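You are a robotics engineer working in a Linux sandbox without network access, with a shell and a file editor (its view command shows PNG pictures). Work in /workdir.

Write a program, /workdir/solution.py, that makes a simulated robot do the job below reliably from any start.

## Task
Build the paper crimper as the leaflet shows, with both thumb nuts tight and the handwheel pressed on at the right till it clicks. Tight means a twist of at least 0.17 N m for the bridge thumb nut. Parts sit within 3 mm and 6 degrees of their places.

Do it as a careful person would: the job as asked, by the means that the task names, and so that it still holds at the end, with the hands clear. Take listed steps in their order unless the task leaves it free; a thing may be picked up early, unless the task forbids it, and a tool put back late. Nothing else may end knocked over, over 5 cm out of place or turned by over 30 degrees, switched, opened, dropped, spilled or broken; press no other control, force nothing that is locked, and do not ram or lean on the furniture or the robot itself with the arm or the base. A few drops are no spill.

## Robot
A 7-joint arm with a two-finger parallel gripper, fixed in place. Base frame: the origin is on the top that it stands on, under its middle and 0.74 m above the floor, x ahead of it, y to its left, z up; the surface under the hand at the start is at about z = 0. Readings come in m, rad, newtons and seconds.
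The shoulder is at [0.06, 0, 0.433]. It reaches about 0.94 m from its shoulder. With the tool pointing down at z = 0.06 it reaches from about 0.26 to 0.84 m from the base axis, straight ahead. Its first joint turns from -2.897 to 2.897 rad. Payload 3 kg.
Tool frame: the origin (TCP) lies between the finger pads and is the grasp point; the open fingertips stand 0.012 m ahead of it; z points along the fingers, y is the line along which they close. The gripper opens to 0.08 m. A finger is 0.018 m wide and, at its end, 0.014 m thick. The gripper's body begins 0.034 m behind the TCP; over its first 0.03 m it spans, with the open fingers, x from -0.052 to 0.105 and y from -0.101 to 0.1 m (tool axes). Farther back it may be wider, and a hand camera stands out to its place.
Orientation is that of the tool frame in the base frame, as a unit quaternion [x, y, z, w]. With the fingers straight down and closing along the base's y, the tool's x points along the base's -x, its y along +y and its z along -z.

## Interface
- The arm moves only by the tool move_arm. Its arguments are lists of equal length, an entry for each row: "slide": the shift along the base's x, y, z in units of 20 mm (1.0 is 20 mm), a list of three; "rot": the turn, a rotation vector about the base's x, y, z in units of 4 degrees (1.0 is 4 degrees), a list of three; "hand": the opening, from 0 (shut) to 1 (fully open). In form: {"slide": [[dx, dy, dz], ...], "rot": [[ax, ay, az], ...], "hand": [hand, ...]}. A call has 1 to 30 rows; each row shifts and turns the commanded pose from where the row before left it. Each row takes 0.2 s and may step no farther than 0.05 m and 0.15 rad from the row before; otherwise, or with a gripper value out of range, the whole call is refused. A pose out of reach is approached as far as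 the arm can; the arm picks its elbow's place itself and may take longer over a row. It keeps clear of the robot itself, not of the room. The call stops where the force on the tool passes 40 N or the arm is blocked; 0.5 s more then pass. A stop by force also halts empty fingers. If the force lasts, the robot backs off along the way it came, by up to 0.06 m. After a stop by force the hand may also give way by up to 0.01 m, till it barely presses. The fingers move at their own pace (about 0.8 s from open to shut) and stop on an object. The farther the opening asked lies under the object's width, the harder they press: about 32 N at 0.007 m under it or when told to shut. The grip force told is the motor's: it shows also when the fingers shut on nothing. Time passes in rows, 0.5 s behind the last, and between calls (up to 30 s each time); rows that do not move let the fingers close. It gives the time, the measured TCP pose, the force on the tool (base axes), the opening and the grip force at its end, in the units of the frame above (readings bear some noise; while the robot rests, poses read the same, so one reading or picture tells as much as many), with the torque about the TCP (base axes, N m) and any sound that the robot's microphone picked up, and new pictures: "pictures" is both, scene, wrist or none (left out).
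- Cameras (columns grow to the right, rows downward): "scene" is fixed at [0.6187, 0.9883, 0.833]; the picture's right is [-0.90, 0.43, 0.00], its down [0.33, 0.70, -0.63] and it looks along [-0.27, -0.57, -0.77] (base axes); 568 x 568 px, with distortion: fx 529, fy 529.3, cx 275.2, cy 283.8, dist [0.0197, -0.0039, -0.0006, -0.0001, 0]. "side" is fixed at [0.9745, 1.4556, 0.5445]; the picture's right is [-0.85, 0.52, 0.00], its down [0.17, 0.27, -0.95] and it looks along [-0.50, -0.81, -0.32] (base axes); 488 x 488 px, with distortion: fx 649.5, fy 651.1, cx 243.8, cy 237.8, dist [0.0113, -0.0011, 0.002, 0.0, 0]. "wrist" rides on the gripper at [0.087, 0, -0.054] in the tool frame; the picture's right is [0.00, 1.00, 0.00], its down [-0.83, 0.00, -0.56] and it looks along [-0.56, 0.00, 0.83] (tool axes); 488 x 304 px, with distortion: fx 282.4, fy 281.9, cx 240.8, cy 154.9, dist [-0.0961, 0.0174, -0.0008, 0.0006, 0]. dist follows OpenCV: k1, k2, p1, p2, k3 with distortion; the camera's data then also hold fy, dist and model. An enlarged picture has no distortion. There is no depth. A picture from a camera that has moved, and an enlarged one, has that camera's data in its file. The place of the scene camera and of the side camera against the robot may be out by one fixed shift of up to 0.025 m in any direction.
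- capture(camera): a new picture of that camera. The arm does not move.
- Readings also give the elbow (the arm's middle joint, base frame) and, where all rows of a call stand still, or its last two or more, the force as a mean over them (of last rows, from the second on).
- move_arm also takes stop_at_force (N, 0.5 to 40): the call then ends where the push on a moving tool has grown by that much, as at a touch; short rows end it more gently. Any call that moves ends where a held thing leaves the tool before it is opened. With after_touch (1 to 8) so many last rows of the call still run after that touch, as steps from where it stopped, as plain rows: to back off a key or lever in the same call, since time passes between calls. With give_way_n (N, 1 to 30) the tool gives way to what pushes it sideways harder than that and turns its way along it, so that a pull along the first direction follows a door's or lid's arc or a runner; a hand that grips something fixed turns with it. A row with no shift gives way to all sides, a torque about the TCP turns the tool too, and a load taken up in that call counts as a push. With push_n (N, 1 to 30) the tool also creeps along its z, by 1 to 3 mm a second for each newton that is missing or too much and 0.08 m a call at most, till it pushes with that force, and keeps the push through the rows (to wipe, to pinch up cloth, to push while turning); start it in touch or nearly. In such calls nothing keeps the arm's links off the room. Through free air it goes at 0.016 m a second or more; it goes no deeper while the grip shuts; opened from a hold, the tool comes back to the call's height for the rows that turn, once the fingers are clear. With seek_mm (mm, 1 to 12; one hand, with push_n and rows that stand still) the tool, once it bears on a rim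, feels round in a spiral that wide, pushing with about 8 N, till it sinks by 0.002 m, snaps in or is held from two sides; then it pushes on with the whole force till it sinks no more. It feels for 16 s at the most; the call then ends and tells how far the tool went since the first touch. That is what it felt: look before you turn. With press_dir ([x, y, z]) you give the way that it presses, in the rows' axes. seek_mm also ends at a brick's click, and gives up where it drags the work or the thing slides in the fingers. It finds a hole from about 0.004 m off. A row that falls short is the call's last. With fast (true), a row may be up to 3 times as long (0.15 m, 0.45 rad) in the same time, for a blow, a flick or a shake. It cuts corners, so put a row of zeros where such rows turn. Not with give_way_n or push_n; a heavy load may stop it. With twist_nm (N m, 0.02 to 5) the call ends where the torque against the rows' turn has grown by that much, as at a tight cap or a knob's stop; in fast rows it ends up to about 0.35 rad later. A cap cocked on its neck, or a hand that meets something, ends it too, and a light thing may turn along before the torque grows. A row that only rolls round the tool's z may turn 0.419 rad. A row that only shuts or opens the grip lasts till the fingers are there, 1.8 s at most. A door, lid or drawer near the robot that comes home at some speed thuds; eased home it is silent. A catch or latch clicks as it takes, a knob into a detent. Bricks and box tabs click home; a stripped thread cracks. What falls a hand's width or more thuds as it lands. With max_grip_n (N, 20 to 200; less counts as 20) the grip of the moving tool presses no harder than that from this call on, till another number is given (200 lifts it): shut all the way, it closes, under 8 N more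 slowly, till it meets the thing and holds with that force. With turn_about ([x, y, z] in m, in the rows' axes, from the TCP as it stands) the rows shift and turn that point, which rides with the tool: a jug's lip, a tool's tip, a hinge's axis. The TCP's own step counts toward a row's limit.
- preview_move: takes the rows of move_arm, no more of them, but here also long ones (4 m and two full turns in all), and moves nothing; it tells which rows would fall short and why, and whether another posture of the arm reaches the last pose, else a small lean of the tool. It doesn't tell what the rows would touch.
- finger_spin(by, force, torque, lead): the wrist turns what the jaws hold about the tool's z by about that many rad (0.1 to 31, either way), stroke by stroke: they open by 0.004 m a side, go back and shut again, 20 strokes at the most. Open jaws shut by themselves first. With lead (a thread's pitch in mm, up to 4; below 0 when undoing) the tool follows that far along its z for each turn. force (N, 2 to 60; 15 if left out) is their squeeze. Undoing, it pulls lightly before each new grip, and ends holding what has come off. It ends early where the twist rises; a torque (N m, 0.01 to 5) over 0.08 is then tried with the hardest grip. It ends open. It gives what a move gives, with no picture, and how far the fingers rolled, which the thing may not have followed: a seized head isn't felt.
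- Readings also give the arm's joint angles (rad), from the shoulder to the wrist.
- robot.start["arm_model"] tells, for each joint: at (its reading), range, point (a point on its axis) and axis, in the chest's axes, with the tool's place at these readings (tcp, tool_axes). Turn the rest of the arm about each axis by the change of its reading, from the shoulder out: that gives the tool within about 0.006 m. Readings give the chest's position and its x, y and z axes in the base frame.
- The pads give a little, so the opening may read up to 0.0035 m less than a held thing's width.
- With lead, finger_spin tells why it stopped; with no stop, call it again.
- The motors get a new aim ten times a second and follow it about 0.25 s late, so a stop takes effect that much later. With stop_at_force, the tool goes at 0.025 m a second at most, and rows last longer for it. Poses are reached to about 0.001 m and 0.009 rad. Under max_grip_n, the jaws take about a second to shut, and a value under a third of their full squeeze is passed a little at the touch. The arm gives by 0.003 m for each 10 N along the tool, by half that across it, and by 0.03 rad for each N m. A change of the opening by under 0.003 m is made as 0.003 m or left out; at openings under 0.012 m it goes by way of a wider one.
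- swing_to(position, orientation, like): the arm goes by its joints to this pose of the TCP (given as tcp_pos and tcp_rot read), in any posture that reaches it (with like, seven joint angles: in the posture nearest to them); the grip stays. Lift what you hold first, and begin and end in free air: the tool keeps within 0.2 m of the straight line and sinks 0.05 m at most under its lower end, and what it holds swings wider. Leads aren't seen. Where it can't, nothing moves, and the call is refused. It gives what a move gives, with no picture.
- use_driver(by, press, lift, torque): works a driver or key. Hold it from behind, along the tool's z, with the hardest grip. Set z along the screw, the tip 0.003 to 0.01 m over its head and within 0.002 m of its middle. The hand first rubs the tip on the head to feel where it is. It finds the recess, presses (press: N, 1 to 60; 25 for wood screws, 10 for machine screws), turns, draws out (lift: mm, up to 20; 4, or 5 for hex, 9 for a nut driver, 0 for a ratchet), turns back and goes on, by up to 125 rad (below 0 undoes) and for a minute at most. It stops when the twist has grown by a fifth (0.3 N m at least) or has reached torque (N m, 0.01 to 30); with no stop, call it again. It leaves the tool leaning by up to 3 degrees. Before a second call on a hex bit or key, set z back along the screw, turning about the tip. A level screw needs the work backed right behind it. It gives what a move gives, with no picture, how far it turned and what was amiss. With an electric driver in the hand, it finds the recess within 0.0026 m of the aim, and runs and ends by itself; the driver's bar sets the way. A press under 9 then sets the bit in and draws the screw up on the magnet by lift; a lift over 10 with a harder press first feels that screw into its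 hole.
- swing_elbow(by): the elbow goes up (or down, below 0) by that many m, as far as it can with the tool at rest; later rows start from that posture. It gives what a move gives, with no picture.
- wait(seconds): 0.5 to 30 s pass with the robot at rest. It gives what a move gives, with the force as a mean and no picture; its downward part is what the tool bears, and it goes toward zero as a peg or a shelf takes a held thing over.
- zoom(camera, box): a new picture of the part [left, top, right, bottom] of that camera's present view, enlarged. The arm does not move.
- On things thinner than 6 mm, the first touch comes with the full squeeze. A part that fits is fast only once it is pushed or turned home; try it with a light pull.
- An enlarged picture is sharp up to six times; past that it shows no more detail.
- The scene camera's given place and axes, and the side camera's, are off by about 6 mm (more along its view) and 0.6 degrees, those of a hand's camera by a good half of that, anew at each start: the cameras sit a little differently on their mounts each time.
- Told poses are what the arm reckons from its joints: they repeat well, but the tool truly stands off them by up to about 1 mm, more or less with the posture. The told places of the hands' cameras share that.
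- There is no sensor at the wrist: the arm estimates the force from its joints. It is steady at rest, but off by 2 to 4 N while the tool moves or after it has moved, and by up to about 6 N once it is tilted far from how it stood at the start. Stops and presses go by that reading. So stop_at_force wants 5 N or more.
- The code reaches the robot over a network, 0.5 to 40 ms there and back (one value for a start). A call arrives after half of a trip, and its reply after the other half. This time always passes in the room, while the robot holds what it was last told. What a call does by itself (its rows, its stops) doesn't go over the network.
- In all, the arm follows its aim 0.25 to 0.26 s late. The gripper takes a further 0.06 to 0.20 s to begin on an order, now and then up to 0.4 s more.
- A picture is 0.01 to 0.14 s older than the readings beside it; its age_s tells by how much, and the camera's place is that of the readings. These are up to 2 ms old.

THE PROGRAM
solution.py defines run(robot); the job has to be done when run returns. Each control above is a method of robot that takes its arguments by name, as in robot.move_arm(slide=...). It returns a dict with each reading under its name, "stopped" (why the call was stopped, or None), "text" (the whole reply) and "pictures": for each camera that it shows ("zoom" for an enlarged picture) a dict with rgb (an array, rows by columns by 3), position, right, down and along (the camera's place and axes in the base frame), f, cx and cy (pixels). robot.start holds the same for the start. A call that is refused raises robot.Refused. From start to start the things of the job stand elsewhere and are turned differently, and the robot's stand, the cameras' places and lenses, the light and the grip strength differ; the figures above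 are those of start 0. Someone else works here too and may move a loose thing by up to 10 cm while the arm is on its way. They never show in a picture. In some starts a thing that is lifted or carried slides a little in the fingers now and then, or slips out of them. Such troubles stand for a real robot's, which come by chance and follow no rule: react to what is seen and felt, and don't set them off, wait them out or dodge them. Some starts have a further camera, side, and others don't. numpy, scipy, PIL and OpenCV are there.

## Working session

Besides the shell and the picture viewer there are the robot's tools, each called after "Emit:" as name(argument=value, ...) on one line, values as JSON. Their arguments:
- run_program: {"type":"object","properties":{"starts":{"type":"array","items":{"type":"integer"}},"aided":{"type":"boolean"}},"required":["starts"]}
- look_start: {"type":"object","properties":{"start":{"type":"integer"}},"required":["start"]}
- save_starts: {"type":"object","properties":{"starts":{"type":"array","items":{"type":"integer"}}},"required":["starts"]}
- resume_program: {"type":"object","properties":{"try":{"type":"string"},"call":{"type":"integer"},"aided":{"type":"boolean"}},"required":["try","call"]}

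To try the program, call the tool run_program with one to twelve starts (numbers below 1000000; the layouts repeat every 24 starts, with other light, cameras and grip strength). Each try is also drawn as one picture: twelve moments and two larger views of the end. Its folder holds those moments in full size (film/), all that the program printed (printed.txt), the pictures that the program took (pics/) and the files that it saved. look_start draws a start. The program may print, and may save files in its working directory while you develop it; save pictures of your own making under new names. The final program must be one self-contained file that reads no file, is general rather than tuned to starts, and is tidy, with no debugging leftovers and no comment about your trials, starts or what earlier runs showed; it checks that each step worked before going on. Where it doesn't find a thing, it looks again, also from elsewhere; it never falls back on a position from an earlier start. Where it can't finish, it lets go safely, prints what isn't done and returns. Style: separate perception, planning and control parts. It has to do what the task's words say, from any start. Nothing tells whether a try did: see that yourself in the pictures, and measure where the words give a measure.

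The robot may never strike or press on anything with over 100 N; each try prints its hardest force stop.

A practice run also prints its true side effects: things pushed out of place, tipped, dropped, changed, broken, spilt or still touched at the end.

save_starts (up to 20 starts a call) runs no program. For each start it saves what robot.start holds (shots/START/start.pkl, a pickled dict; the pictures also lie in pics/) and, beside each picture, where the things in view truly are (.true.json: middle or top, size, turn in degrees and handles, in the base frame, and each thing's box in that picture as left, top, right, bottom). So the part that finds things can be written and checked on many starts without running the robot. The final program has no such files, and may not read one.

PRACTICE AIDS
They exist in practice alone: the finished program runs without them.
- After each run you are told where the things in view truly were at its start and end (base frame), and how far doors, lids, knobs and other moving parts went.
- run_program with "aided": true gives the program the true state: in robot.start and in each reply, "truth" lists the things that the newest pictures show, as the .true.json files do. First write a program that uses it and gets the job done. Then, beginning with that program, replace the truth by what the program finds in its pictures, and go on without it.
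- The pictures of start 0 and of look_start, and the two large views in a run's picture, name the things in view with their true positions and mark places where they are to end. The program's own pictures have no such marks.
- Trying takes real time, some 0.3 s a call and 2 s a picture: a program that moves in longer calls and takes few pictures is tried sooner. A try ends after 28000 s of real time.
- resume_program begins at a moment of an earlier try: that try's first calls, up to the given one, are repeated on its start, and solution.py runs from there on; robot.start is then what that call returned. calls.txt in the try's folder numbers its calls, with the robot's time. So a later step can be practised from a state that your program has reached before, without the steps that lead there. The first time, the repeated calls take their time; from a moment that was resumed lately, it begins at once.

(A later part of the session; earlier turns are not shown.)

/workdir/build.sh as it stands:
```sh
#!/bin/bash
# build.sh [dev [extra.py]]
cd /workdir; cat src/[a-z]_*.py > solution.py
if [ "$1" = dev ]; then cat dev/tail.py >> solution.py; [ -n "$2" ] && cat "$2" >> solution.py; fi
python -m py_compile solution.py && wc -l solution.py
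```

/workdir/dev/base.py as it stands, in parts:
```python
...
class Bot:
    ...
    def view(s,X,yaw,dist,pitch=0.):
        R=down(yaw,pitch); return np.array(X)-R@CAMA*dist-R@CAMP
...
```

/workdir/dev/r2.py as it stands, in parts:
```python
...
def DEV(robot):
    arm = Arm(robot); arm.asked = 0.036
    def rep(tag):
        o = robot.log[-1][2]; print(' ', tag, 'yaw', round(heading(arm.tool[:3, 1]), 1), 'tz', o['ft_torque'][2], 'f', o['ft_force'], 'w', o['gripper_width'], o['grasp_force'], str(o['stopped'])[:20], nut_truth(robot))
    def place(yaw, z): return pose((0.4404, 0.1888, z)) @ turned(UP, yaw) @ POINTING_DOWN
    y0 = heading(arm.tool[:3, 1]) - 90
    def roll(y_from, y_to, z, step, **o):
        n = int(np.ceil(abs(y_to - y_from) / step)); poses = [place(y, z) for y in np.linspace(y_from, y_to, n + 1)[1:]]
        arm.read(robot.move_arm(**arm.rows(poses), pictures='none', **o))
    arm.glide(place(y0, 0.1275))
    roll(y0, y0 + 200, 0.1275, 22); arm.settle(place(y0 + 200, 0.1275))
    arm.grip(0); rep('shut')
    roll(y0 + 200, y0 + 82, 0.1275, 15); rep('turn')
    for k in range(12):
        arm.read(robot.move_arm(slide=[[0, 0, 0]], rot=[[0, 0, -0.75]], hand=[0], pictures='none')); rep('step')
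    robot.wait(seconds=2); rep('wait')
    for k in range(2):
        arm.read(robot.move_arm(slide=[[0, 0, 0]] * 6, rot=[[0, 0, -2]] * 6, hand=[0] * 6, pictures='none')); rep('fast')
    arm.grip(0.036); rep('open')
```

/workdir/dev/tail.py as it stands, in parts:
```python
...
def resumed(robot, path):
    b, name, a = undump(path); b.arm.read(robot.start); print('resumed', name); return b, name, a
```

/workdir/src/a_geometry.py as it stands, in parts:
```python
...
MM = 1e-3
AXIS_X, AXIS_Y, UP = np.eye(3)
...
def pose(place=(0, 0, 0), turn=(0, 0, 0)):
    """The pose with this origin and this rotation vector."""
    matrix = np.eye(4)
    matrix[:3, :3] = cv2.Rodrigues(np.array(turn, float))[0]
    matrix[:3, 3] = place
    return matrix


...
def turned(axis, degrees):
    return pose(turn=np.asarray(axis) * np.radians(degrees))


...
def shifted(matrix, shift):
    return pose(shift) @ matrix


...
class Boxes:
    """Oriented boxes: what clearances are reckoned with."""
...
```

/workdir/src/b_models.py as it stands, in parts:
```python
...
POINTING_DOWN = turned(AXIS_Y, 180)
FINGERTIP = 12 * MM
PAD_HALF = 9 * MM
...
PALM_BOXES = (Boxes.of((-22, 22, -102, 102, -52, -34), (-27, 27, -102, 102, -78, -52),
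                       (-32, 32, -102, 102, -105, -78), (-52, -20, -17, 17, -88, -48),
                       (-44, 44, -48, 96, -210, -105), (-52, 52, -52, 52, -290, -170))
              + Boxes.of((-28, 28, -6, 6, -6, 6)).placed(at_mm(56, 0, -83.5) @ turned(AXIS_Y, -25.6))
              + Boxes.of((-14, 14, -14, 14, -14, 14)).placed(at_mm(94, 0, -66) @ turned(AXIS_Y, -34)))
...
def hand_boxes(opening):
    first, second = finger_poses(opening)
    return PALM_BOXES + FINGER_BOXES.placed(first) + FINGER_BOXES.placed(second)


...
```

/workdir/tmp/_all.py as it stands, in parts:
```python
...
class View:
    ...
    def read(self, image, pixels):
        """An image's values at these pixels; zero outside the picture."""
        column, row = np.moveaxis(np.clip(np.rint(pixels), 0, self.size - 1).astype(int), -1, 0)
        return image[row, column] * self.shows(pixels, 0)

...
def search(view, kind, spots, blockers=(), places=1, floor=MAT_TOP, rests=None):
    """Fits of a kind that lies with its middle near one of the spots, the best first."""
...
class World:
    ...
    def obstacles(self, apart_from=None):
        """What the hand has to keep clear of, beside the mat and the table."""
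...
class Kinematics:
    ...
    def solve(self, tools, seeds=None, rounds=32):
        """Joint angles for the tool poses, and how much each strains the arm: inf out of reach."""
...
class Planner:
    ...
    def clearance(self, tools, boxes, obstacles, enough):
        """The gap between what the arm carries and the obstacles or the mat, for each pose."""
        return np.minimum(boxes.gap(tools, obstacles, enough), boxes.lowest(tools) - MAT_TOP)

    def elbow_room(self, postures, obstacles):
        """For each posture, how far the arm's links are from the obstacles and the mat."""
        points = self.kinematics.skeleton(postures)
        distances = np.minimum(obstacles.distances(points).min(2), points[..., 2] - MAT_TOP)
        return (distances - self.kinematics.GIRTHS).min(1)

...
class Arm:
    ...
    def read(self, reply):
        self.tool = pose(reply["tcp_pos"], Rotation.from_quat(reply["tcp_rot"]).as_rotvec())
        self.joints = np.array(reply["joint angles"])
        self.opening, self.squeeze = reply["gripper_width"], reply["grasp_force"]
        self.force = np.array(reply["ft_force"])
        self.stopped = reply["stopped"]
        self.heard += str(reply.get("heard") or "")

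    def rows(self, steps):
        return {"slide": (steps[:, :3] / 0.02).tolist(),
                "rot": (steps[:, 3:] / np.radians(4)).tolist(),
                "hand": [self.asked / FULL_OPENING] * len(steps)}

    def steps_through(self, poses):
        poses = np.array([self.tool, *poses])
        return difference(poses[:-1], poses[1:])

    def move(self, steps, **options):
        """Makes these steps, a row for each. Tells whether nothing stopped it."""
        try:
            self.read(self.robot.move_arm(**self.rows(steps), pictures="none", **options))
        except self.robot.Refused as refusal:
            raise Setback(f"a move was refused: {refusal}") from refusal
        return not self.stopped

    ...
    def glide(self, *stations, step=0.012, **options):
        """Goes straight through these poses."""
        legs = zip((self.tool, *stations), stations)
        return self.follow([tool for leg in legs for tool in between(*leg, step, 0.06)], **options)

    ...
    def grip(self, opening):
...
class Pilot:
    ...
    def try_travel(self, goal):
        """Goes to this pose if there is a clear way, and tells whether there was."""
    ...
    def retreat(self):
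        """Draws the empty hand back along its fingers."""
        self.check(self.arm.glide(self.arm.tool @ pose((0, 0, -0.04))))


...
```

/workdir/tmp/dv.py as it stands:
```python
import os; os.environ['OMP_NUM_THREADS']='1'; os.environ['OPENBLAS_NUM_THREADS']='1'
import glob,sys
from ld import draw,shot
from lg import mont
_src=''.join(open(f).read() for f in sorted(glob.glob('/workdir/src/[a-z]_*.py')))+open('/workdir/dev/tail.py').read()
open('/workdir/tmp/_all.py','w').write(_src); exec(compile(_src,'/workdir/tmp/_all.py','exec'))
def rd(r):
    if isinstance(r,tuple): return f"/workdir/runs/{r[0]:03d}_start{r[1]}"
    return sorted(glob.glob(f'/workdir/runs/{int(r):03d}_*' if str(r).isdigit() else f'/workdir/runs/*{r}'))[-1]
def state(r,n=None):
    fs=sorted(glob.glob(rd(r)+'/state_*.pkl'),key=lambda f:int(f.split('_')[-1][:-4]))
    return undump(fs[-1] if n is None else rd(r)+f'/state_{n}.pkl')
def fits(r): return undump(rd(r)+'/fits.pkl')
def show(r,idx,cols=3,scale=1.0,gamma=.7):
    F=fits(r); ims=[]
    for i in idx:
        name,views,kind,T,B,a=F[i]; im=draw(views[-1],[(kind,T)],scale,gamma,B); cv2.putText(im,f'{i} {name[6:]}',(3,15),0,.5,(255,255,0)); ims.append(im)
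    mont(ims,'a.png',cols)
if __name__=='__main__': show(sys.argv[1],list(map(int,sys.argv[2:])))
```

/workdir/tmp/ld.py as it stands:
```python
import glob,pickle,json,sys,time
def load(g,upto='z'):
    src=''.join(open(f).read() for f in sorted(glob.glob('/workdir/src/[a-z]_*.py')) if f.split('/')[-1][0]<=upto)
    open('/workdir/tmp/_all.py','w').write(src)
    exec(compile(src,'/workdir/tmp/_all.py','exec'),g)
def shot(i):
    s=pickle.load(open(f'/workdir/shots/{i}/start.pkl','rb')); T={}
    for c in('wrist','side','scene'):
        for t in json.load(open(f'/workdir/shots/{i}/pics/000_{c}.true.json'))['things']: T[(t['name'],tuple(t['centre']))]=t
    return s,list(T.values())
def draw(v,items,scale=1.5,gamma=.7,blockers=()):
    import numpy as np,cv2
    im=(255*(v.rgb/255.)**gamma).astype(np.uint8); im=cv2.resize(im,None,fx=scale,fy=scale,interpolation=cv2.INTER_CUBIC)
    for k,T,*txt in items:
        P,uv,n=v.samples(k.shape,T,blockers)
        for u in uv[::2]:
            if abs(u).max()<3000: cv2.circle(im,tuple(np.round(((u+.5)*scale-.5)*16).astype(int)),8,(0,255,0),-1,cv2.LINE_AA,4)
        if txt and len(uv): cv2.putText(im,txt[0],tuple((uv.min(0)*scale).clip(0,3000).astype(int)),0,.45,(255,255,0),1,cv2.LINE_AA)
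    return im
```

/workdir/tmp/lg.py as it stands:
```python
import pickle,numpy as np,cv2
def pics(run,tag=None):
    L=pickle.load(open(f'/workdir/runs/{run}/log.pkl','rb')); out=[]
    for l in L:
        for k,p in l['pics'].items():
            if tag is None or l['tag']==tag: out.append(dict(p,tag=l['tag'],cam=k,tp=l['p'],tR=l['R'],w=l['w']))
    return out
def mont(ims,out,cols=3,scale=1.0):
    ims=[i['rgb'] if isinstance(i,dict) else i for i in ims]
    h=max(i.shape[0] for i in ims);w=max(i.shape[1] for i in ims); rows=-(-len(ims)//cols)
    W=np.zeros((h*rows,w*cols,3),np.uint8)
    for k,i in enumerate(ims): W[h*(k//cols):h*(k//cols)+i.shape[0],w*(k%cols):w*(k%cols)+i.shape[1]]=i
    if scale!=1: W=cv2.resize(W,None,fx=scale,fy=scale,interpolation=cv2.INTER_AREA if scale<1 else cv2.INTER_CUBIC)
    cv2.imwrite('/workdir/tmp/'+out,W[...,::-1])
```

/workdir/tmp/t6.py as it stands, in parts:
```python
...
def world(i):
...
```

```bash
cd /workdir/tmp && cat > a4.py <<'EOF'
from dv import *
b,_,(th,view)=state((35,9)); print(b.arm.tool, view.rgb.shape)
im=draw(view,[],2.0,.7,[]); cv2.imwrite('a.png',im[...,::-1])
P=b.planner; ob=b.world.obstacles(th); hand=hand_boxes(0); tips=Boxes(hand.poses[len(PALM_BOXES.poses):],hand.halves[len(PALM_BOXES.poses):])
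# fingertip contact poses over the roller
R=[]
for yaw in range(0,360,15):
  for pitch in range(-60,61,10):
    for roll in (-20,0,20):
      R.append((yaw,pitch,roll,turned(UP,yaw)@POINTING_DOWN@turned(AXIS_Y,pitch)@turned(AXIS_X,roll)))
for dx in (-12,-6,0,4):
    T=np.array([shifted(r[3]@pose((0,0,-FINGERTIP)),th.middle+(dx*MM,0,np.sqrt(14**2-dx**2)*MM+4*MM)) for r in R])
    gap=P.clearance(T,hand,ob,0.02); ok=gap>2*MM; q,s=P.kinematics.solve(T[ok]); room=P.elbow_room(q,ob)
    good=np.isfinite(s)&(room>0.007)
    print(dx,[(R[i][:3],round(g*1e3),round(x,1)) for i,g,x in zip(np.flatnonzero(ok)[good],gap[ok][good],s[good])])
EOF
python a4.py
```

```text
[[-7.68513982e-01  3.42570912e-01 -5.40399324e-01  2.11300000e-01]
 [ 2.80806647e-01  9.39491497e-01  1.96222718e-01 -5.67000000e-02]
 [ 5.74920765e-01 -9.47819914e-04 -8.18208540e-01  1.23400000e-01]
 [ 0.00000000e+00  0.00000000e+00  0.00000000e+00  1.00000000e+00]] (308, 488, 3)
-12 [((0, 50, 0), 12, np.float64(0.6)), ((0, 50, 20), 8, np.float64(0.6)), ((0, 60, 0), 9, np.float64(0.1)), ((0, 60, 20), 9, np.float64(0.2)), ((15, 60, 0), 9, np.float64(0.2)), ((30, 40, -20), 2, np.float64(1.0)), ((30, 50, -20), 7, np.float64(0.5)), ((30, 60, -20), 9, np.float64(0.1)), ((150, -40, -20), 2, np.float64(1.0)), ((165, -40, -20), 5, np.float64(1.1)), ((180, -40, 0), 11, np.float64(1.3)), ((330, 40, 20), 2, np.float64(1.0)), ((330, 50, 20), 7, np.float64(0.4)), ((345, 50, 0), 3, np.float64(0.6)), ((345, 50, 20), 17, np.float64(0.5)), ((345, 60, 20), 7, np.float64(0.1))]
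-6 [((0, 50, 0), 18, np.float64(0.6)), ((0, 50, 20), 8, np.float64(0.6)), ((0, 60, 0), 15, np.float64(0.1)), ((0, 60, 20), 10, np.float64(0.2)), ((15, 40, -20), 5, np.float64(1.0)), ((15, 50, -20), 5, np.float64(0.4)), ((15, 50, 0), 7, np.float64(0.7)), ((15, 60, -20), 4, np.float64(0.1)), ((15, 60, 0), 15, np.float64(0.2)), ((30, 40, -20), 10, np.float64(1.0)), ((30, 50, -20), 14, np.float64(0.5)), ((30, 60, -20), 15, np.float64(0.1)), ((150, -40, -20), 10, np.float64(1.0)), ((150, -30, -20), 6, np.float64(1.6)), ((165, -40, -20), 10, np.float64(1.1)), ((180, -40, 0), 16, np.float64(1.3)), ((195, -40, 20), 6, np.float64(2.1)), ((195, -30, 20), 8, np.float64(1.9)), ((210, -40, 20), 3, np.float64(2.4)), ((210, -30, 20), 6, np.float64(2.2)), ((330, 40, 20), 10, np.float64(1.0)), ((330, 50, 20), 14, np.float64(0.4)), ((345, 40, 20), 5, np.float64(1.1)), ((345, 50, 0), 9, np.float64(0.6)), ((345, 50, 20), 19, np.float64(0.5)), ((345, 60, 0), 7, np.float64(0.1)), ((345, 60, 20), 12, np.float64(0.1))]
0 [((0, 40, 0), 7, np.float64(1.2)), ((0, 50, 0), 20, np.float64(0.5)), ((0, 50, 20), 12, np.float64(0.5)), ((0, 60, 0), 19, np.float64(0.1)), ((0, 60, 20), 16, np.float64(0.1)), ((15, 40, -20), 10, np.float64(0.9)), ((15, 40, 0), 5, np.float64(1.3)), ((15, 50, -20), 9, np.float64(0.4)), ((15, 50, 0), 13, np.float64(0.6)), ((15, 60, -20), 8, np.float64(0.1)), ((15, 60, 0), 20, np.float64(0.2)), ((30, 40, -20), 16, np.float64(0.9)), ((30, 50, -20), 19, np.float64(0.4)), ((30, 60, -20), 16, np.float64(0.1)), ((45, 60, -20), 3, np.float64(0.1)), ((150, -40, -20), 11, np.float64(0.9)), ((150, -30, -20), 11, np.float64(1.6)), ((165, -40, -20), 11, np.float64(1.0)), ((165, -40, 0), 6, np.float64(1.2)), ((165, -30, -20), 13, np.float64(1.7)), ((180, -40, 0), 18, np.float64(1.2)), ((195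, -40, 0), 5, np.float64(1.4)), ((195, -40, 20), 10, np.float64(2.0)), ((195, -30, 20), 11, np.float64(2.3)), ((210, -40, 20), 3, np.float64(2.4)), ((210, -30, 20), 11, np.float64(2.8)), ((315, 60, 20), 3, np.float64(0.1)), ((330, 40, 20), 16, np.float64(0.9)), ((330, 50, 20), 12, np.float64(0.4)), ((345, 40, 0), 5, np.float64(1.2)), ((345, 40, 20), 11, np.float64(1.0)), ((345, 50, 0), 15, np.float64(0.5)), ((345, 50, 20), 20, np.float64(0.4)), ((345, 60, 0), 9, np.float64(0.1)), ((345, 60, 20), 11, np.float64(0.1))]
4 [((0, 40, 0), 11, np.float64(1.1)), ((0, 40, 20), 6, np.float64(1.1)), ((0, 50, 0), 20, np.float64(0.5)), ((0, 50, 20), 16, np.float64(0.5)), ((0, 60, 0), 19, np.float64(0.1)), ((0, 60, 20), 15, np.float64(0.1)), ((15, 40, -20), 11, np.float64(0.8)), ((15, 40, 0), 9, np.float64(1.3)), ((15, 50, -20), 11, np.float64(0.3)), ((15, 50, 0), 17, np.float64(0.6)), ((15, 60, -20), 10, np.float64(0.0)), ((15, 60, 0), 20, np.float64(0.1)), ((30, 30, -20), 4, np.float64(1.5)), ((30, 40, -20), 18, np.float64(0.9)), ((30, 50, -20), 20, np.float64(0.4)), ((30, 60, -20), 15, np.float64(0.1)), ((45, 50, -20), 2, np.float64(0.5)), ((45, 60, -20), 7, np.float64(0.1)), ((150, -40, -20), 11, np.float64(0.9)), ((150, -30, -20), 14, np.float64(1.5)), ((165, -40, -20), 11, np.float64(1.0)), ((165, -40, 0), 10, np.float64(1.1)), ((165, -30, -20), 16, np.float64(1.6)), ((180, -40, 0), 17, np.float64(1.1)), ((180, -30, 0), 19, np.float64(1.8)), ((195, -40, 0), 4, np.float64(1.3)), ((195, -40, 20), 11, np.float64(2.0)), ((195, -30, 20), 12, np.float64(3.0)), ((210, -30, 20), 14, np.float64(3.0)), ((315, 50, 20), 2, np.float64(0.3)), ((315, 60, 20), 6, np.float64(0.0)), ((330, 30, 20), 4, np.float64(1.5)), ((330, 40, 20), 18, np.float64(0.9)), ((330, 50, 20), 9, np.float64(0.3)), ((345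, 40, 0), 9, np.float64(1.1)), ((345, 40, 20), 15, np.float64(1.0)), ((345, 50, 0), 17, np.float64(0.5)), ((345, 50, 20), 20, np.float64(0.4)), ((345, 60, 0), 8, np.float64(0.1)), ((345, 60, 20), 8, np.float64(0.1))]
```

View /workdir/tmp/a.png

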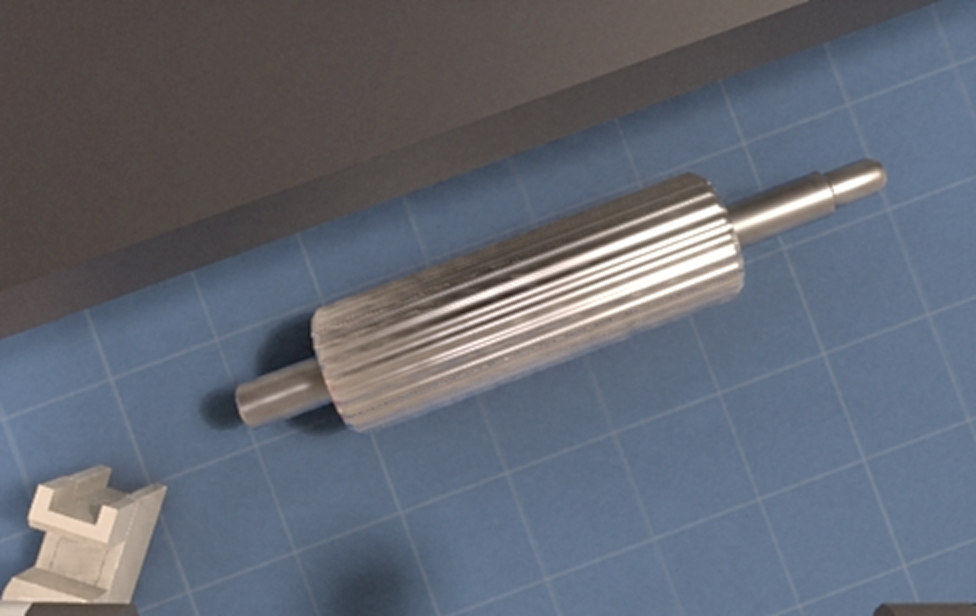

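```bash
cd /workdir && cp runs/035_start9/state_24.pkl dev/s35.pkl && cat > dev/rake.py <<'EOF'
def DEV(robot):
    b, _, (th, view) = resumed(robot, '/workdir/dev/s35.pkl'); arm = b.arm
    def tr(tag):
        o = robot.capture(camera='side'); robot.capture(camera='wrist')
        t = [t for t in robot.truth if 'silver drive' in t['name']]
        print(tag, 'tcp', np.round(arm.tool[:3, 3], 3), 'f', arm.force, str(arm.stopped)[:20], [(x['centre'], x['yaw']) for x in t])
    R = turned(UP, YAW) @ POINTING_DOWN @ turned(AXIS_Y, PITCH)
    n = R[:3, 0] * -np.sign(R[2, 0])       # the finger's lower face looks this way
    touch = th.middle - n * 0.0142         # on the roller
    T = shifted(R, touch - n * PAD_HALF - R[:3, 2] * (FINGERTIP - OVER))
    arm.grip(OPEN)
    print(b.pilot.try_travel(shifted(T @ pose((0, 0, -0.04)), UP * 0.012)))
    arm.glide(shifted(T, UP * 0.008), stop_at_force=10); tr('above')
    arm.glide(shifted(T, -UP * 0.004), step=1.5 * MM, stop_at_force=5); tr('touch')
    for k in range(5):
        arm.move(np.tile([0.002, 0, 0, 0, 0, 0], (8, 1)), **OPT); tr(f'drag{k}')
    arm.glide(shifted(arm.tool, UP * 0.04)); tr('up'); robot.wait(seconds=3); tr('wait')
YAW, PITCH, OVER, OPEN = 0, 50, 0.006, 0.04
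OPT = dict(push_n=5, press_dir=[0, 0, -1])
EOF
./build.sh dev dev/rake.py
```

```text
2706 solution.py
```

Emit:
resume_program(try="035_start9", call=24, aided=true)

```text
start 9: the program ran to its end; ended at 99 s after 31 calls; force stops 0; side effects: none; picture: runs/036_start9/film.png
truly, at the start (base frame, m): paper crimper frame middle [0.242, -0.256, 0.064], turned -167.0 degrees; silver drive roller middle [0.17, -0.028, 0.024], turned -11.0 degrees; gold top roller middle [0.174, -0.476, 0.024], turned 1.0 degrees; white bearing block middle [0.442, -0.376, 0.02], turned -149.0 degrees; black pressure block middle [0.301, -0.577, 0.014], turned 119.0 degrees; white bearing block middle [0.187, -0.139, 0.02], turned -128.0 degrees; black pressure block middle [0.359, 0.112, 0.014], turned 81.0 degrees; silver bridge middle [0.364, -0.454, 0.017], turned 91.0 degrees; black feed plate middle [0.403, -0.194, 0.019], turned 37.0 degrees; bridge thumb nut middle [0.292, -0.532, 0.012], turned -155.0 degrees; bridge thumb nut middle [0.301, 0.028, 0.012], turned -140.0 degrees; black handwheel middle [0.359, 0.022, 0.034], turned -91.0 degrees; paper crimper leaflet middle [-0.035, -0.367, 0.133], turned 94.0 degrees; blue project board middle [0.282, -0.255, 0.011], turned 91.0 degrees
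truly, at the end (base frame, m): paper crimper frame middle [0.242, -0.256, 0.064], turned -167.0 degrees; silver drive roller middle [0.17, -0.028, 0.024], turned -11.0 degrees; gold top roller middle [0.174, -0.476, 0.024], turned 1.0 degrees; white bearing block middle [0.442, -0.376, 0.02], turned -149.0 degrees; black pressure block middle [0.301, -0.577, 0.014], turned 119.0 degrees; white bearing block middle [0.187, -0.139, 0.02], turned -128.0 degrees; black pressure block middle [0.359, 0.112, 0.014], turned 81.0 degrees; silver bridge middle [0.364, -0.454, 0.017], turned 91.0 degrees; black feed plate middle [0.403, -0.194, 0.019], turned 37.0 degrees; bridge thumb nut middle [0.292, -0.532, 0.012], turned -155.0 degrees; bridge thumb nut middle [0.301, 0.028, 0.012], turned -140.0 degrees; black handwheel middle [0.359, 0.022, 0.034], turned -91.0 degrees; blue project board middle [0.282, -0.255, 0.011], turned 91.0 degrees; grey basket middle [0.04, 0.35, 0.04], turned 0.0 degrees; paper crimper leaflet middle [-0.035, -0.367, 0.133], turned 94.0 degrees
resumed x
True
above tcp [ 0.184 -0.027  0.077] f [ 2.2 -1.6  0.3] None [([0.17, -0.028, 0.024], -11.0)]
touch tcp [ 0.183 -0.027  0.075] f [ 2.  -1.5  1. ] None [([0.17, -0.028, 0.024], -11.0)]
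drag0 tcp [ 0.198 -0.027  0.07 ] f [ 1.5 -1.  -0.6] None [([0.17, -0.028, 0.024], -11.0)]
drag1 tcp [ 0.214 -0.028  0.063] f [ 2.  -1.8  0.8] None [([0.17, -0.028, 0.024], -11.0)]
drag2 tcp [ 0.231 -0.027  0.056] f [ 0.2 -1.4 -0.5] None [([0.17, -0.028, 0.024], -11.0)]
drag3 tcp [ 0.246 -0.027  0.049] f [ 0.6 -2.7  1.4] None [([0.17, -0.028, 0.024], -11.0)]
drag4 tcp [ 0.263 -0.027  0.044] f [ 1.9 -1.   0. ] None [([0.17, -0.028, 0.024], -11.0)]
up tcp [ 0.262 -0.027  0.084] f [ 3.2 -1.9  0.4] None [([0.17, -0.028, 0.024], -11.0)]
wait tcp [ 0.262 -0.027  0.084] f [ 3.2 -1.9  0.4] None [([0.17, -0.028, 0.024], -11.0)]
calls 31 sim 99.3 cpu 1 wall 22
```

```bash
cd /workdir && ./dt 36 9 420 | grep "#"; python - <<'EOF'
import pickle
L=pickle.load(open('/workdir/runs/036_start9/log.pkl','rb'))
for n,kw,o in L[:12]:
    if 'joint angles' in o: print(n,o['tcp_pos'],o['joint angles'])
EOF
ls runs/036_start9/pics
```

```text
  #4 move_arm {'stop_at_force': 10} z0.0772 f[2.2, -1.6, 0.3] w0.04  None out of reach, approached as far as the arm can: row 2 (row 2: the arm would meet the robot's body; short by 0.011 m and 0.0 rad)
  #8 move_arm {'stop_at_force': 5} z0.0754 f[2.0, -1.5, 1.0] w0.04  None out of reach, approached as far as the arm can: row 1 (row 1: the arm would meet the robot's body; short by 0.022 m and 0.0 rad)
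move_arm [0.212, -0.0577, 0.1233] [-1.311, 0.281, 0.759, 2.969, -0.487, 0.649, 0.326]
swing_to [0.2129, -0.0325, 0.1129] [-0.037, 0.36, -0.072, 2.819, -0.087, 0.834, -0.026]
move_arm [0.1901, -0.0275, 0.0836] [-0.037, 0.475, -0.061, 2.84, -0.084, 0.698, -0.016]
move_arm [0.1835, -0.0273, 0.0772] [-0.038, 0.503, -0.063, 2.845, -0.086, 0.665, -0.016]
move_arm [0.1827, -0.0271, 0.0754] [-0.038, 0.51, -0.061, 2.845, -0.086, 0.658, -0.014]
move_arm [0.1827, -0.0271, 0.0754] [-0.038, 0.51, -0.061, 2.845, -0.086, 0.658, -0.014]
move_arm [0.198, -0.0273, 0.0699] [-0.038, 0.536, -0.056, 2.794, -0.079, 0.682, -0.016]
030_zoom.json
030_zoom.png
036_side.json
036_side.png
037_wrist.json
037_wrist.png
041_side.json
041_side.png
042_wrist.json
042_wrist.png
044_side.json
044_side.png
045_wrist.json
045_wrist.png
047_side.json
047_side.png
048_wrist.json
048_wrist.png
051_side.json
051_side.png
052_wrist.json
052_wrist.png
054_side.json
054_side.png
055_wrist.json
055_wrist.png
057_side.json
057_side.png
058_wrist.json
058_wrist.png
061_side.json
061_side.png
062_wrist.json
062_wrist.png
064_side.json
064_side.png
065_wrist.json
065_wrist.png
```

```bash
cd /workdir && cat > dev/scan.py <<'EOF'
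import re
def DEV(robot):
    b, _, (th, view) = resumed(robot, '/workdir/dev/s35.pkl'); arm = b.arm; arm.grip(0); r = robot.r
    for yaw0, pitches in ((0, (50, 60, 70)), (180, (-30, -40))):
      b.pilot.try_travel(shifted(turned(UP, yaw0) @ POINTING_DOWN @ turned(AXIS_Y, pitches[0]), (0.26, -0.03, 0.1)))
      for pitch in pitches:
        for yaw, roll in ((0, 0), (-30, 20), (30, -20)):
            R = turned(UP, yaw0 + yaw) @ POINTING_DOWN @ turned(AXIS_Y, pitch) @ turned(AXIS_X, roll); out = []
            for y, z in ((-0.03, 0.048), (-0.03, 0.036), (-0.09, 0.036)):
                best = None
                for x in np.arange(0.2, 0.135, -0.006):
                    t = r.preview_move(**arm.rows(arm.steps_through([shifted(R, (0.26, y, z + 0.03)), shifted(R, (0.22, y, z)), shifted(R, (x, y, z))])))['text']
                    if 'fall short' in t: why = re.search(r'\(row \d: ([^;]*)', t).group(1)[:22]; break
                    best = round(x, 3)
                out.append((best and float(best), why[-8:]))
            print(yaw0 + yaw, pitch, roll, out)
EOF
./build.sh dev dev/scan.py
```

```text
2703 solution.py
```

Emit:
resume_program(try="035_start9", call=24, aided=true)

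```text
start 9: the program ran to its end; ended at 92 s after 337 calls; force stops 0; side effects: none; picture: runs/037_start9/film.png
truly, at the start (base frame, m): paper crimper frame middle [0.242, -0.256, 0.064], turned -167.0 degrees; silver drive roller middle [0.17, -0.028, 0.024], turned -11.0 degrees; gold top roller middle [0.174, -0.476, 0.024], turned 1.0 degrees; white bearing block middle [0.442, -0.376, 0.02], turned -149.0 degrees; black pressure block middle [0.301, -0.577, 0.014], turned 119.0 degrees; white bearing block middle [0.187, -0.139, 0.02], turned -128.0 degrees; black pressure block middle [0.359, 0.112, 0.014], turned 81.0 degrees; silver bridge middle [0.364, -0.454, 0.017], turned 91.0 degrees; black feed plate middle [0.403, -0.194, 0.019], turned 37.0 degrees; bridge thumb nut middle [0.292, -0.532, 0.012], turned -155.0 degrees; bridge thumb nut middle [0.301, 0.028, 0.012], turned -140.0 degrees; black handwheel middle [0.359, 0.022, 0.034], turned -91.0 degrees; paper crimper leaflet middle [-0.035, -0.367, 0.133], turned 94.0 degrees; blue project board middle [0.282, -0.255, 0.011], turned 91.0 degrees
truly, at the end (base frame, m): paper crimper frame middle [0.242, -0.256, 0.064], turned -167.0 degrees; silver drive roller middle [0.17, -0.028, 0.024], turned -11.0 degrees; gold top roller middle [0.174, -0.476, 0.024], turned 1.0 degrees; white bearing block middle [0.442, -0.376, 0.02], turned -149.0 degrees; black pressure block middle [0.301, -0.577, 0.014], turned 119.0 degrees; white bearing block middle [0.187, -0.139, 0.02], turned -128.0 degrees; black pressure block middle [0.359, 0.112, 0.014], turned 81.0 degrees; silver bridge middle [0.364, -0.454, 0.017], turned 91.0 degrees; black feed plate middle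 [0.403, -0.194, 0.019], turned 37.0 degrees; bridge thumb nut middle [0.292, -0.532, 0.012], turned -155.0 degrees; bridge thumb nut middle [0.301, 0.028, 0.012], turned -140.0 degrees; black handwheel middle [0.359, 0.022, 0.034], turned -91.0 degrees; blue project board middle [0.282, -0.255, 0.011], turned 91.0 degrees; paper crimper leaflet middle [-0.035, -0.367, 0.133], turned 94.0 degrees; grey basket middle [0.04, 0.35, 0.04], turned 0.0 degrees
')]
0 60 0 [(0.164, 'meet the'), (0.158, 'meet the'), (0.14, 'meet the')]
-30 60 20 [(0.158, 'meet the'), (0.152, 'meet the'), (0.14, 'meet the')]
30 60 -20 [(0.152, 'meet the'), (0.152, 'meet the'), (0.146, 'meet the')]
0 70 0 [(0.146, 'meet the'), (0.14, 'meet the'), (0.14, 'meet the')]
-30 70 20 [(0.14, 'meet the'), (0.14, 'meet the'), (0.14, 'meet the')]
30 70 -20 [(0.14, 'meet the'), (0.14, 'meet the'), (0.14, 'meet the')]
180 -30 0 [(0.164, 'meet the'), (0.17, 'meet the'), (0.17, 'meet the')]
150 -30 20 [(None, 'meet the'), (None, 'meet the'), (0.188, 'meet the')]
210 -30 -20 [(None, 'meet the'), (None, 'meet the'), (None, 'meet the')]
180 -40 0 [(0.152, 'meet the'), (0.158, 'meet the'), (0.158, 'meet the')]
150 -40 20 [(None, 'meet the'), (0.2, 'meet the'), (0.176, 'meet the')]
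210 -40 -20 [(None, 'meet the'), (None, 'meet the'), (None, 'meet the')]
calls 5 sim 90.2 cpu 2 wall 33
```

```bash
cd /workdir && ./dt 37 9 200 | grep -v "#"
```

```text
resumed x
0 50 0 [(0.182, 'meet the'), (0.176, 'meet the'), (0.14, 'meet the')]
-30 50 20 [(0.176, 'meet the'), (0.17, 'meet the'), (0.146, 'meet the')]
30 50 -20 [(0.164, 'meet the'), (0.158, 'meet the'), (0.152, 'meet the')]
0 60 0 [(0.164, 'meet the'), (0.158, 'meet the'), (0.14, 'meet the')]
-30 60 20 [(0.158, 'meet the'), (0.152, 'meet the'), (0.14, 'meet the')]
30 60 -20 [(0.152, 'meet the'), (0.152, 'meet the'), (0.146, 'meet the')]
0 70 0 [(0.146, 'meet the'), (0.14, 'meet the'), (0.14, 'meet the')]
-30 70 20 [(0.14, 'meet the'), (0.14, 'meet the'), (0.14, 'meet the')]
30 70 -20 [(0.14, 'meet the'), (0.14, 'meet the'), (0.14, 'meet the')]
180 -30 0 [(0.164, 'meet the'), (0.17, 'meet the'), (0.17, 'meet the')]
150 -30 20 [(None, 'meet the'), (None, 'meet the'), (0.188, 'meet the')]
210 -30 -20 [(None, 'meet the'), (None, 'meet the'), (None, 'meet the')]
180 -40 0 [(0.152, 'meet the'), (0.158, 'meet the'), (0.158, 'meet the')]
150 -40 20 [(None, 'meet the'), (0.2, 'meet the'), (0.176, 'meet the')]
210 -40 -20 [(None, 'meet the'), (None, 'meet the'), (None, 'meet the')]
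calls 5 sim 90.2 cpu 2 wall 33
```

```bash
cd /workdir && sed -i 's/^YAW, PITCH, OVER, OPEN = .*/YAW, PITCH, OVER, OPEN = 180, -40, 0.002, 0.04/' dev/rake.py && sed -i "s/    print(b.pilot.try_travel(shifted(T @ pose((0, 0, -0.04)), UP \* 0.012)))/    T = shifted(T, (0.003, 0, 0)); print(T[:3, 3], b.pilot.try_travel(shifted(T @ pose((0, 0, -0.04)), UP * 0.012)))/; s/UP \* 0.008), stop/UP * 0.008 + (0.004, 0, 0)), stop/" dev/rake.py && ./build.sh dev dev/rake.py
```

```text
2706 solution.py
```

Emit:
resume_program(try="035_start9", call=24, aided=true)

```text
start 9: the program ran to its end; ended at 101 s after 31 calls; force stops 1, the hardest at 40 N; side effects: none; picture: runs/038_start9/film.png
truly, at the start (base frame, m): paper crimper frame middle [0.242, -0.256, 0.064], turned -167.0 degrees; silver drive roller middle [0.17, -0.028, 0.024], turned -11.0 degrees; gold top roller middle [0.174, -0.476, 0.024], turned 1.0 degrees; white bearing block middle [0.442, -0.376, 0.02], turned -149.0 degrees; black pressure block middle [0.301, -0.577, 0.014], turned 119.0 degrees; white bearing block middle [0.187, -0.139, 0.02], turned -128.0 degrees; black pressure block middle [0.359, 0.112, 0.014], turned 81.0 degrees; silver bridge middle [0.364, -0.454, 0.017], turned 91.0 degrees; black feed plate middle [0.403, -0.194, 0.019], turned 37.0 degrees; bridge thumb nut middle [0.292, -0.532, 0.012], turned -155.0 degrees; bridge thumb nut middle [0.301, 0.028, 0.012], turned -140.0 degrees; black handwheel middle [0.359, 0.022, 0.034], turned -91.0 degrees; paper crimper leaflet middle [-0.035, -0.367, 0.133], turned 94.0 degrees; blue project board middle [0.282, -0.255, 0.011], turned 91.0 degrees
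truly, at the end (base frame, m): paper crimper frame middle [0.242, -0.256, 0.064], turned -167.0 degrees; silver drive roller middle [0.169, -0.028, 0.024], turned -179.0 degrees; gold top roller middle [0.174, -0.476, 0.024], turned 1.0 degrees; white bearing block middle [0.442, -0.376, 0.02], turned -149.0 degrees; black pressure block middle [0.301, -0.577, 0.014], turned 119.0 degrees; white bearing block middle [0.187, -0.139, 0.02], turned -128.0 degrees; black pressure block middle [0.359, 0.112, 0.014], turned 81.0 degrees; silver bridge middle [0.364, -0.454, 0.017], turned 91.0 degrees; black feed plate middle [0.403, -0.194, 0.019], turned 37.0 degrees; bridge thumb nut middle [0.292, -0.532, 0.012], turned -155.0 degrees; bridge thumb nut middle [0.301, 0.028, 0.012], turned -140.0 degrees; black handwheel middle [0.359, 0.022, 0.034], turned -90.0 degrees; blue project board middle [0.282, -0.255, 0.011], turned 91.0 degrees; paper crimper leaflet middle [-0.035, -0.367, 0.133], turned 94.0 degrees; grey basket middle [0.04, 0.35, 0.04], turned 0.0 degrees
0.04629241] True
above tcp [ 0.165 -0.028  0.054] f [ 1.1 -0.3 -0.1] None [([0.17, -0.028, 0.024], -11.0)]
touch tcp [ 0.163 -0.028  0.051] f [-0.2 -1.   2. ] stopped in row 5: th [([0.17, -0.028, 0.024], 1.0)]
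drag0 tcp [ 0.18  -0.028  0.05 ] f [ 1.2 -1.2  1. ] None [([0.169, -0.028, 0.024], -179.0)]
drag1 tcp [ 0.196 -0.028  0.044] f [ 1.6 -1.8 -0.6] None [([0.169, -0.028, 0.024], -179.0)]
drag2 tcp [ 0.212 -0.028  0.035] f [ 0.9 -1.7  0.9] None [([0.169, -0.028, 0.024], -179.0)]
drag3 tcp [ 0.228 -0.028  0.031] f [ 1.9 -1.   0.4] None [([0.169, -0.028, 0.024], -179.0)]
drag4 tcp [ 0.238 -0.028  0.028] f [ 2.1 -1.5 -0.4] stopped in row 6: th [([0.169, -0.028, 0.024], -179.0)]
up tcp [ 0.238 -0.028  0.068] f [ 1.9 -1.1 -0.3] None [([0.169, -0.028, 0.024], -179.0)]
wait tcp [ 0.238 -0.028  0.068] f [ 1.9 -1.1 -0.3] None [([0.169, -0.028, 0.024], -179.0)]
calls 31 sim 100.5 cpu 1 wall 26
```

```bash
cd /workdir && ./dt 38 9 300
```

```text
resumed x
[ 0.16109687 -0.0275039   0.04629241] True
above tcp [ 0.165 -0.028  0.054] f [ 1.1 -0.3 -0.1] None [([0.17, -0.028, 0.024], -11.0)]
  #8 move_arm {'stop_at_force': 5} z0.0507 f[-0.2, -1.0, 2.0] w0.04  row 5: the force on the tool changed by as 
touch tcp [ 0.163 -0.028  0.051] f [-0.2 -1.   2. ] stopped in row 5: th [([0.17, -0.028, 0.024], 1.0)]
drag0 tcp [ 0.18  -0.028  0.05 ] f [ 1.2 -1.2  1. ] None [([0.169, -0.028, 0.024], -179.0)]
drag1 tcp [ 0.196 -0.028  0.044] f [ 1.6 -1.8 -0.6] None [([0.169, -0.028, 0.024], -179.0)]
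drag2 tcp [ 0.212 -0.028  0.035] f [ 0.9 -1.7  0.9] None [([0.169, -0.028, 0.024], -179.0)]
drag3 tcp [ 0.228 -0.028  0.031] f [ 1.9 -1.   0.4] None [([0.169, -0.028, 0.024], -179.0)]
  #23 move_arm {'push_n': 5, 'press_dir': [0, 0, -1]} z0.0279 f[2.1, -1.5, -0.4] w0.04  row 6: the force on the tool passed its li 
drag4 tcp [ 0.238 -0.028  0.028] f [ 2.1 -1.5 -0.4] stopped in row 6: th [([0.169, -0.028, 0.024], -179.0)]
up tcp [ 0.238 -0.028  0.068] f [ 1.9 -1.1 -0.3] None [([0.169, -0.028, 0.024], -179.0)]
wait tcp [ 0.238 -0.028  0.068] f [ 1.9 -1.1 -0.3] None [([0.169, -0.028, 0.024], -179.0)]
calls 31 sim 100.5 cpu 1 wall 26
```

```bash
cd /workdir && cat > dev/rake.py <<'EOF'
def DEV(robot):
    b, _, (th, view) = resumed(robot, '/workdir/dev/s35.pkl'); arm = b.arm
    def tr(tag):
        robot.capture(camera='side')
        t = [t for t in robot.truth if 'silver drive' in t['name']]
        print(tag, 'tcp', np.round(arm.tool[:3, 3], 3), 'f', arm.force, str(arm.stopped)[:20], [(x['centre'], x['yaw'], x['tilt']) for x in t])
    T = shifted(turned(UP, YAW) @ POINTING_DOWN @ turned(AXIS_Y, PITCH), AT)
    arm.grip(OPEN)
    print(b.pilot.try_travel(shifted(T @ pose((0, 0, -0.04)), UP * 0.006)))
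    arm.glide(T @ pose((0, 0, -0.015)), T, step=3 * MM, stop_at_force=8); tr('touch')
    for k in range(6):
        ok = arm.glide(shifted(arm.tool, (0.015, 0, 0)), step=2 * MM, stop_at_force=22); tr(f'drag{k}')
        if not ok: break
    arm.glide(shifted(arm.tool, UP * 0.04)); tr('up'); robot.wait(seconds=3); tr('wait'); robot.capture(camera='scene')
YAW, PITCH, AT, OPEN = 180, -40, (0.1565, -0.036, 0.045), 0.04
EOF
./build.sh dev dev/rake.py
```

```text
2702 solution.py
```

Emit:
resume_program(try="035_start9", call=24, aided=true)

```text
start 9: the program ran to its end; ended at 92 s after 13 calls; force stops 0; side effects: none; picture: runs/039_start9/film.png
truly, at the start (base frame, m): paper crimper frame middle [0.242, -0.256, 0.064], turned -167.0 degrees; silver drive roller middle [0.17, -0.028, 0.024], turned -11.0 degrees; gold top roller middle [0.174, -0.476, 0.024], turned 1.0 degrees; white bearing block middle [0.442, -0.376, 0.02], turned -149.0 degrees; black pressure block middle [0.301, -0.577, 0.014], turned 119.0 degrees; white bearing block middle [0.187, -0.139, 0.02], turned -128.0 degrees; black pressure block middle [0.359, 0.112, 0.014], turned 81.0 degrees; silver bridge middle [0.364, -0.454, 0.017], turned 91.0 degrees; black feed plate middle [0.403, -0.194, 0.019], turned 37.0 degrees; bridge thumb nut middle [0.292, -0.532, 0.012], turned -155.0 degrees; bridge thumb nut middle [0.301, 0.028, 0.012], turned -140.0 degrees; black handwheel middle [0.359, 0.022, 0.034], turned -91.0 degrees; paper crimper leaflet middle [-0.035, -0.367, 0.133], turned 94.0 degrees; blue project board middle [0.282, -0.255, 0.011], turned 91.0 degrees
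truly, at the end (base frame, m): paper crimper frame middle [0.242, -0.256, 0.064], turned -167.0 degrees; silver drive roller middle [0.17, -0.028, 0.024], turned 1.0 degrees; gold top roller middle [0.174, -0.476, 0.024], turned 1.0 degrees; white bearing block middle [0.442, -0.376, 0.02], turned -149.0 degrees; black pressure block middle [0.301, -0.577, 0.014], turned 119.0 degrees; white bearing block middle [0.187, -0.139, 0.02], turned -128.0 degrees; black pressure block middle [0.359, 0.112, 0.014], turned 81.0 degrees; silver bridge middle [0.364, -0.454, 0.017], turned 91.0 degrees; black feed plate middle [0.403, -0.194, 0.019], turned 37.0 degrees; bridge thumb nut middle [0.292, -0.532, 0.012], turned -155.0 degrees; bridge thumb nut middle [0.301, 0.028, 0.012], turned -140.0 degrees; black handwheel middle [0.359, 0.022, 0.034], turned -91.0 degrees; blue project board middle [0.282, -0.255, 0.011], turned 91.0 degrees; paper crimper leaflet middle [-0.035, -0.367, 0.133], turned 94.0 degrees; grey basket middle [0.04, 0.35, 0.04], turned 0.0 degrees
resumed x
True
touch tcp [ 0.156 -0.036  0.045] f [ 1.8 -0.8 -0.9] None [([0.17, -0.028, 0.024], -11.0, 90)]
drag0 tcp [ 0.165 -0.036  0.049] f [ 0.7 -1.9  2.7] stopped in row 8: th [([0.175, -0.028, 0.027], -180.0, 90)]
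up tcp [ 0.165 -0.035  0.075] f [ 1.  -1.4  0. ] None [([0.17, -0.028, 0.024], 1.0, 90)]
wait tcp [ 0.165 -0.035  0.075] f [ 1.  -1.4  0. ] None [([0.17, -0.028, 0.024], 1.0, 90)]
calls 13 sim 92.1 cpu 1 wall 16
```

```bash
cd /workdir && ./dt 39 9 300
```

```text
resumed x
True
touch tcp [ 0.156 -0.036  0.045] f [ 1.8 -0.8 -0.9] None [([0.17, -0.028, 0.024], -11.0, 90)]
  #7 move_arm {'stop_at_force': 22} z0.0492 f[0.7, -1.9, 2.7] w0.04  row 8: the force on the tool changed by as 
drag0 tcp [ 0.165 -0.036  0.049] f [ 0.7 -1.9  2.7] stopped in row 8: th [([0.175, -0.028, 0.027], -180.0, 90)]
  #9 move_arm {} z0.0753 f[1.0, -1.4, 0.0] w0.04  None out of reach, approached as far as the arm can: row 3 (row 3: the arm would meet the robot's body; short by 0.004 m and 0.0 rad)
up tcp [ 0.165 -0.035  0.075] f [ 1.  -1.4  0. ] None [([0.17, -0.028, 0.024], 1.0, 90)]
wait tcp [ 0.165 -0.035  0.075] f [ 1.  -1.4  0. ] None [([0.17, -0.028, 0.024], 1.0, 90)]
calls 13 sim 92.1 cpu 1 wall 16
```

```bash
cd /workdir && python - <<'EOF'
s=open('dev/rake.py').read()
s=s.replace("for k in range(6):","for k in range(2):").replace("(0.015, 0, 0)), step=2 * MM, stop_at_force=22)","(0.04, 0, 0)), step=2 * MM, give_way_n=8)").replace("shifted(arm.tool, UP * 0.04)","arm.tool @ pose((0, 0, -0.04))")
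open('dev/rake.py','w').write(s)
EOF
./build.sh dev dev/rake.py
```

```text
2702 solution.py
```

Emit:
resume_program(try="035_start9", call=24, aided=true)

```text
start 9: the program ran to its end; ended at 99 s after 15 calls; force stops 0; side effects: none; picture: runs/040_start9/film.png
truly, at the start (base frame, m): paper crimper frame middle [0.242, -0.256, 0.064], turned -167.0 degrees; silver drive roller middle [0.17, -0.028, 0.024], turned -11.0 degrees; gold top roller middle [0.174, -0.476, 0.024], turned 1.0 degrees; white bearing block middle [0.442, -0.376, 0.02], turned -149.0 degrees; black pressure block middle [0.301, -0.577, 0.014], turned 119.0 degrees; white bearing block middle [0.187, -0.139, 0.02], turned -128.0 degrees; black pressure block middle [0.359, 0.112, 0.014], turned 81.0 degrees; silver bridge middle [0.364, -0.454, 0.017], turned 91.0 degrees; black feed plate middle [0.403, -0.194, 0.019], turned 37.0 degrees; bridge thumb nut middle [0.292, -0.532, 0.012], turned -155.0 degrees; bridge thumb nut middle [0.301, 0.028, 0.012], turned -140.0 degrees; black handwheel middle [0.359, 0.022, 0.034], turned -91.0 degrees; paper crimper leaflet middle [-0.035, -0.367, 0.133], turned 94.0 degrees; blue project board middle [0.282, -0.255, 0.011], turned 91.0 degrees
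truly, at the end (base frame, m): paper crimper frame middle [0.242, -0.256, 0.064], turned -167.0 degrees; silver drive roller middle [0.273, -0.027, 0.02], turned -180.0 degrees; gold top roller middle [0.174, -0.476, 0.024], turned 1.0 degrees; white bearing block middle [0.442, -0.376, 0.02], turned -149.0 degrees; black pressure block middle [0.301, -0.577, 0.014], turned 119.0 degrees; white bearing block middle [0.187, -0.139, 0.02], turned -128.0 degrees; black pressure block middle [0.359, 0.112, 0.014], turned 81.0 degrees; silver bridge middle [0.364, -0.454, 0.017], turned 91.0 degrees; black feed plate middle [0.403, -0.194, 0.019], turned 37.0 degrees; bridge thumb nut middle [0.292, -0.532, 0.012], turned -155.0 degrees; bridge thumb nut middle [0.301, 0.028, 0.012], turned -140.0 degrees; black handwheel middle [0.359, 0.022, 0.034], turned -91.0 degrees; blue project board middle [0.282, -0.255, 0.011], turned 91.0 degrees; paper crimper leaflet middle [-0.035, -0.367, 0.133], turned 94.0 degrees; grey basket middle [0.04, 0.35, 0.04], turned 0.0 degrees
resumed x
True
touch tcp [ 0.156 -0.036  0.045] f [ 1.9 -0.6 -0.7] None [([0.17, -0.028, 0.024], -11.0, 90)]
drag0 tcp [ 0.196 -0.037  0.052] f [ 2.  -1.8 -0.2] None [([0.273, -0.027, 0.02], -180.0, 90)]
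drag1 tcp [ 0.236 -0.037  0.052] f [ 2.1 -0.7 -0.1] None [([0.273, -0.027, 0.02], -180.0, 90)]
up tcp [ 0.262 -0.037  0.083] f [ 2.8 -1.8 -1. ] None [([0.273, -0.027, 0.02], -180.0, 90)]
wait tcp [ 0.262 -0.037  0.083] f [ 2.8 -1.8 -1. ] None [([0.273, -0.027, 0.02], -180.0, 90)]
calls 15 sim 99.0 cpu 1 wall 21
```

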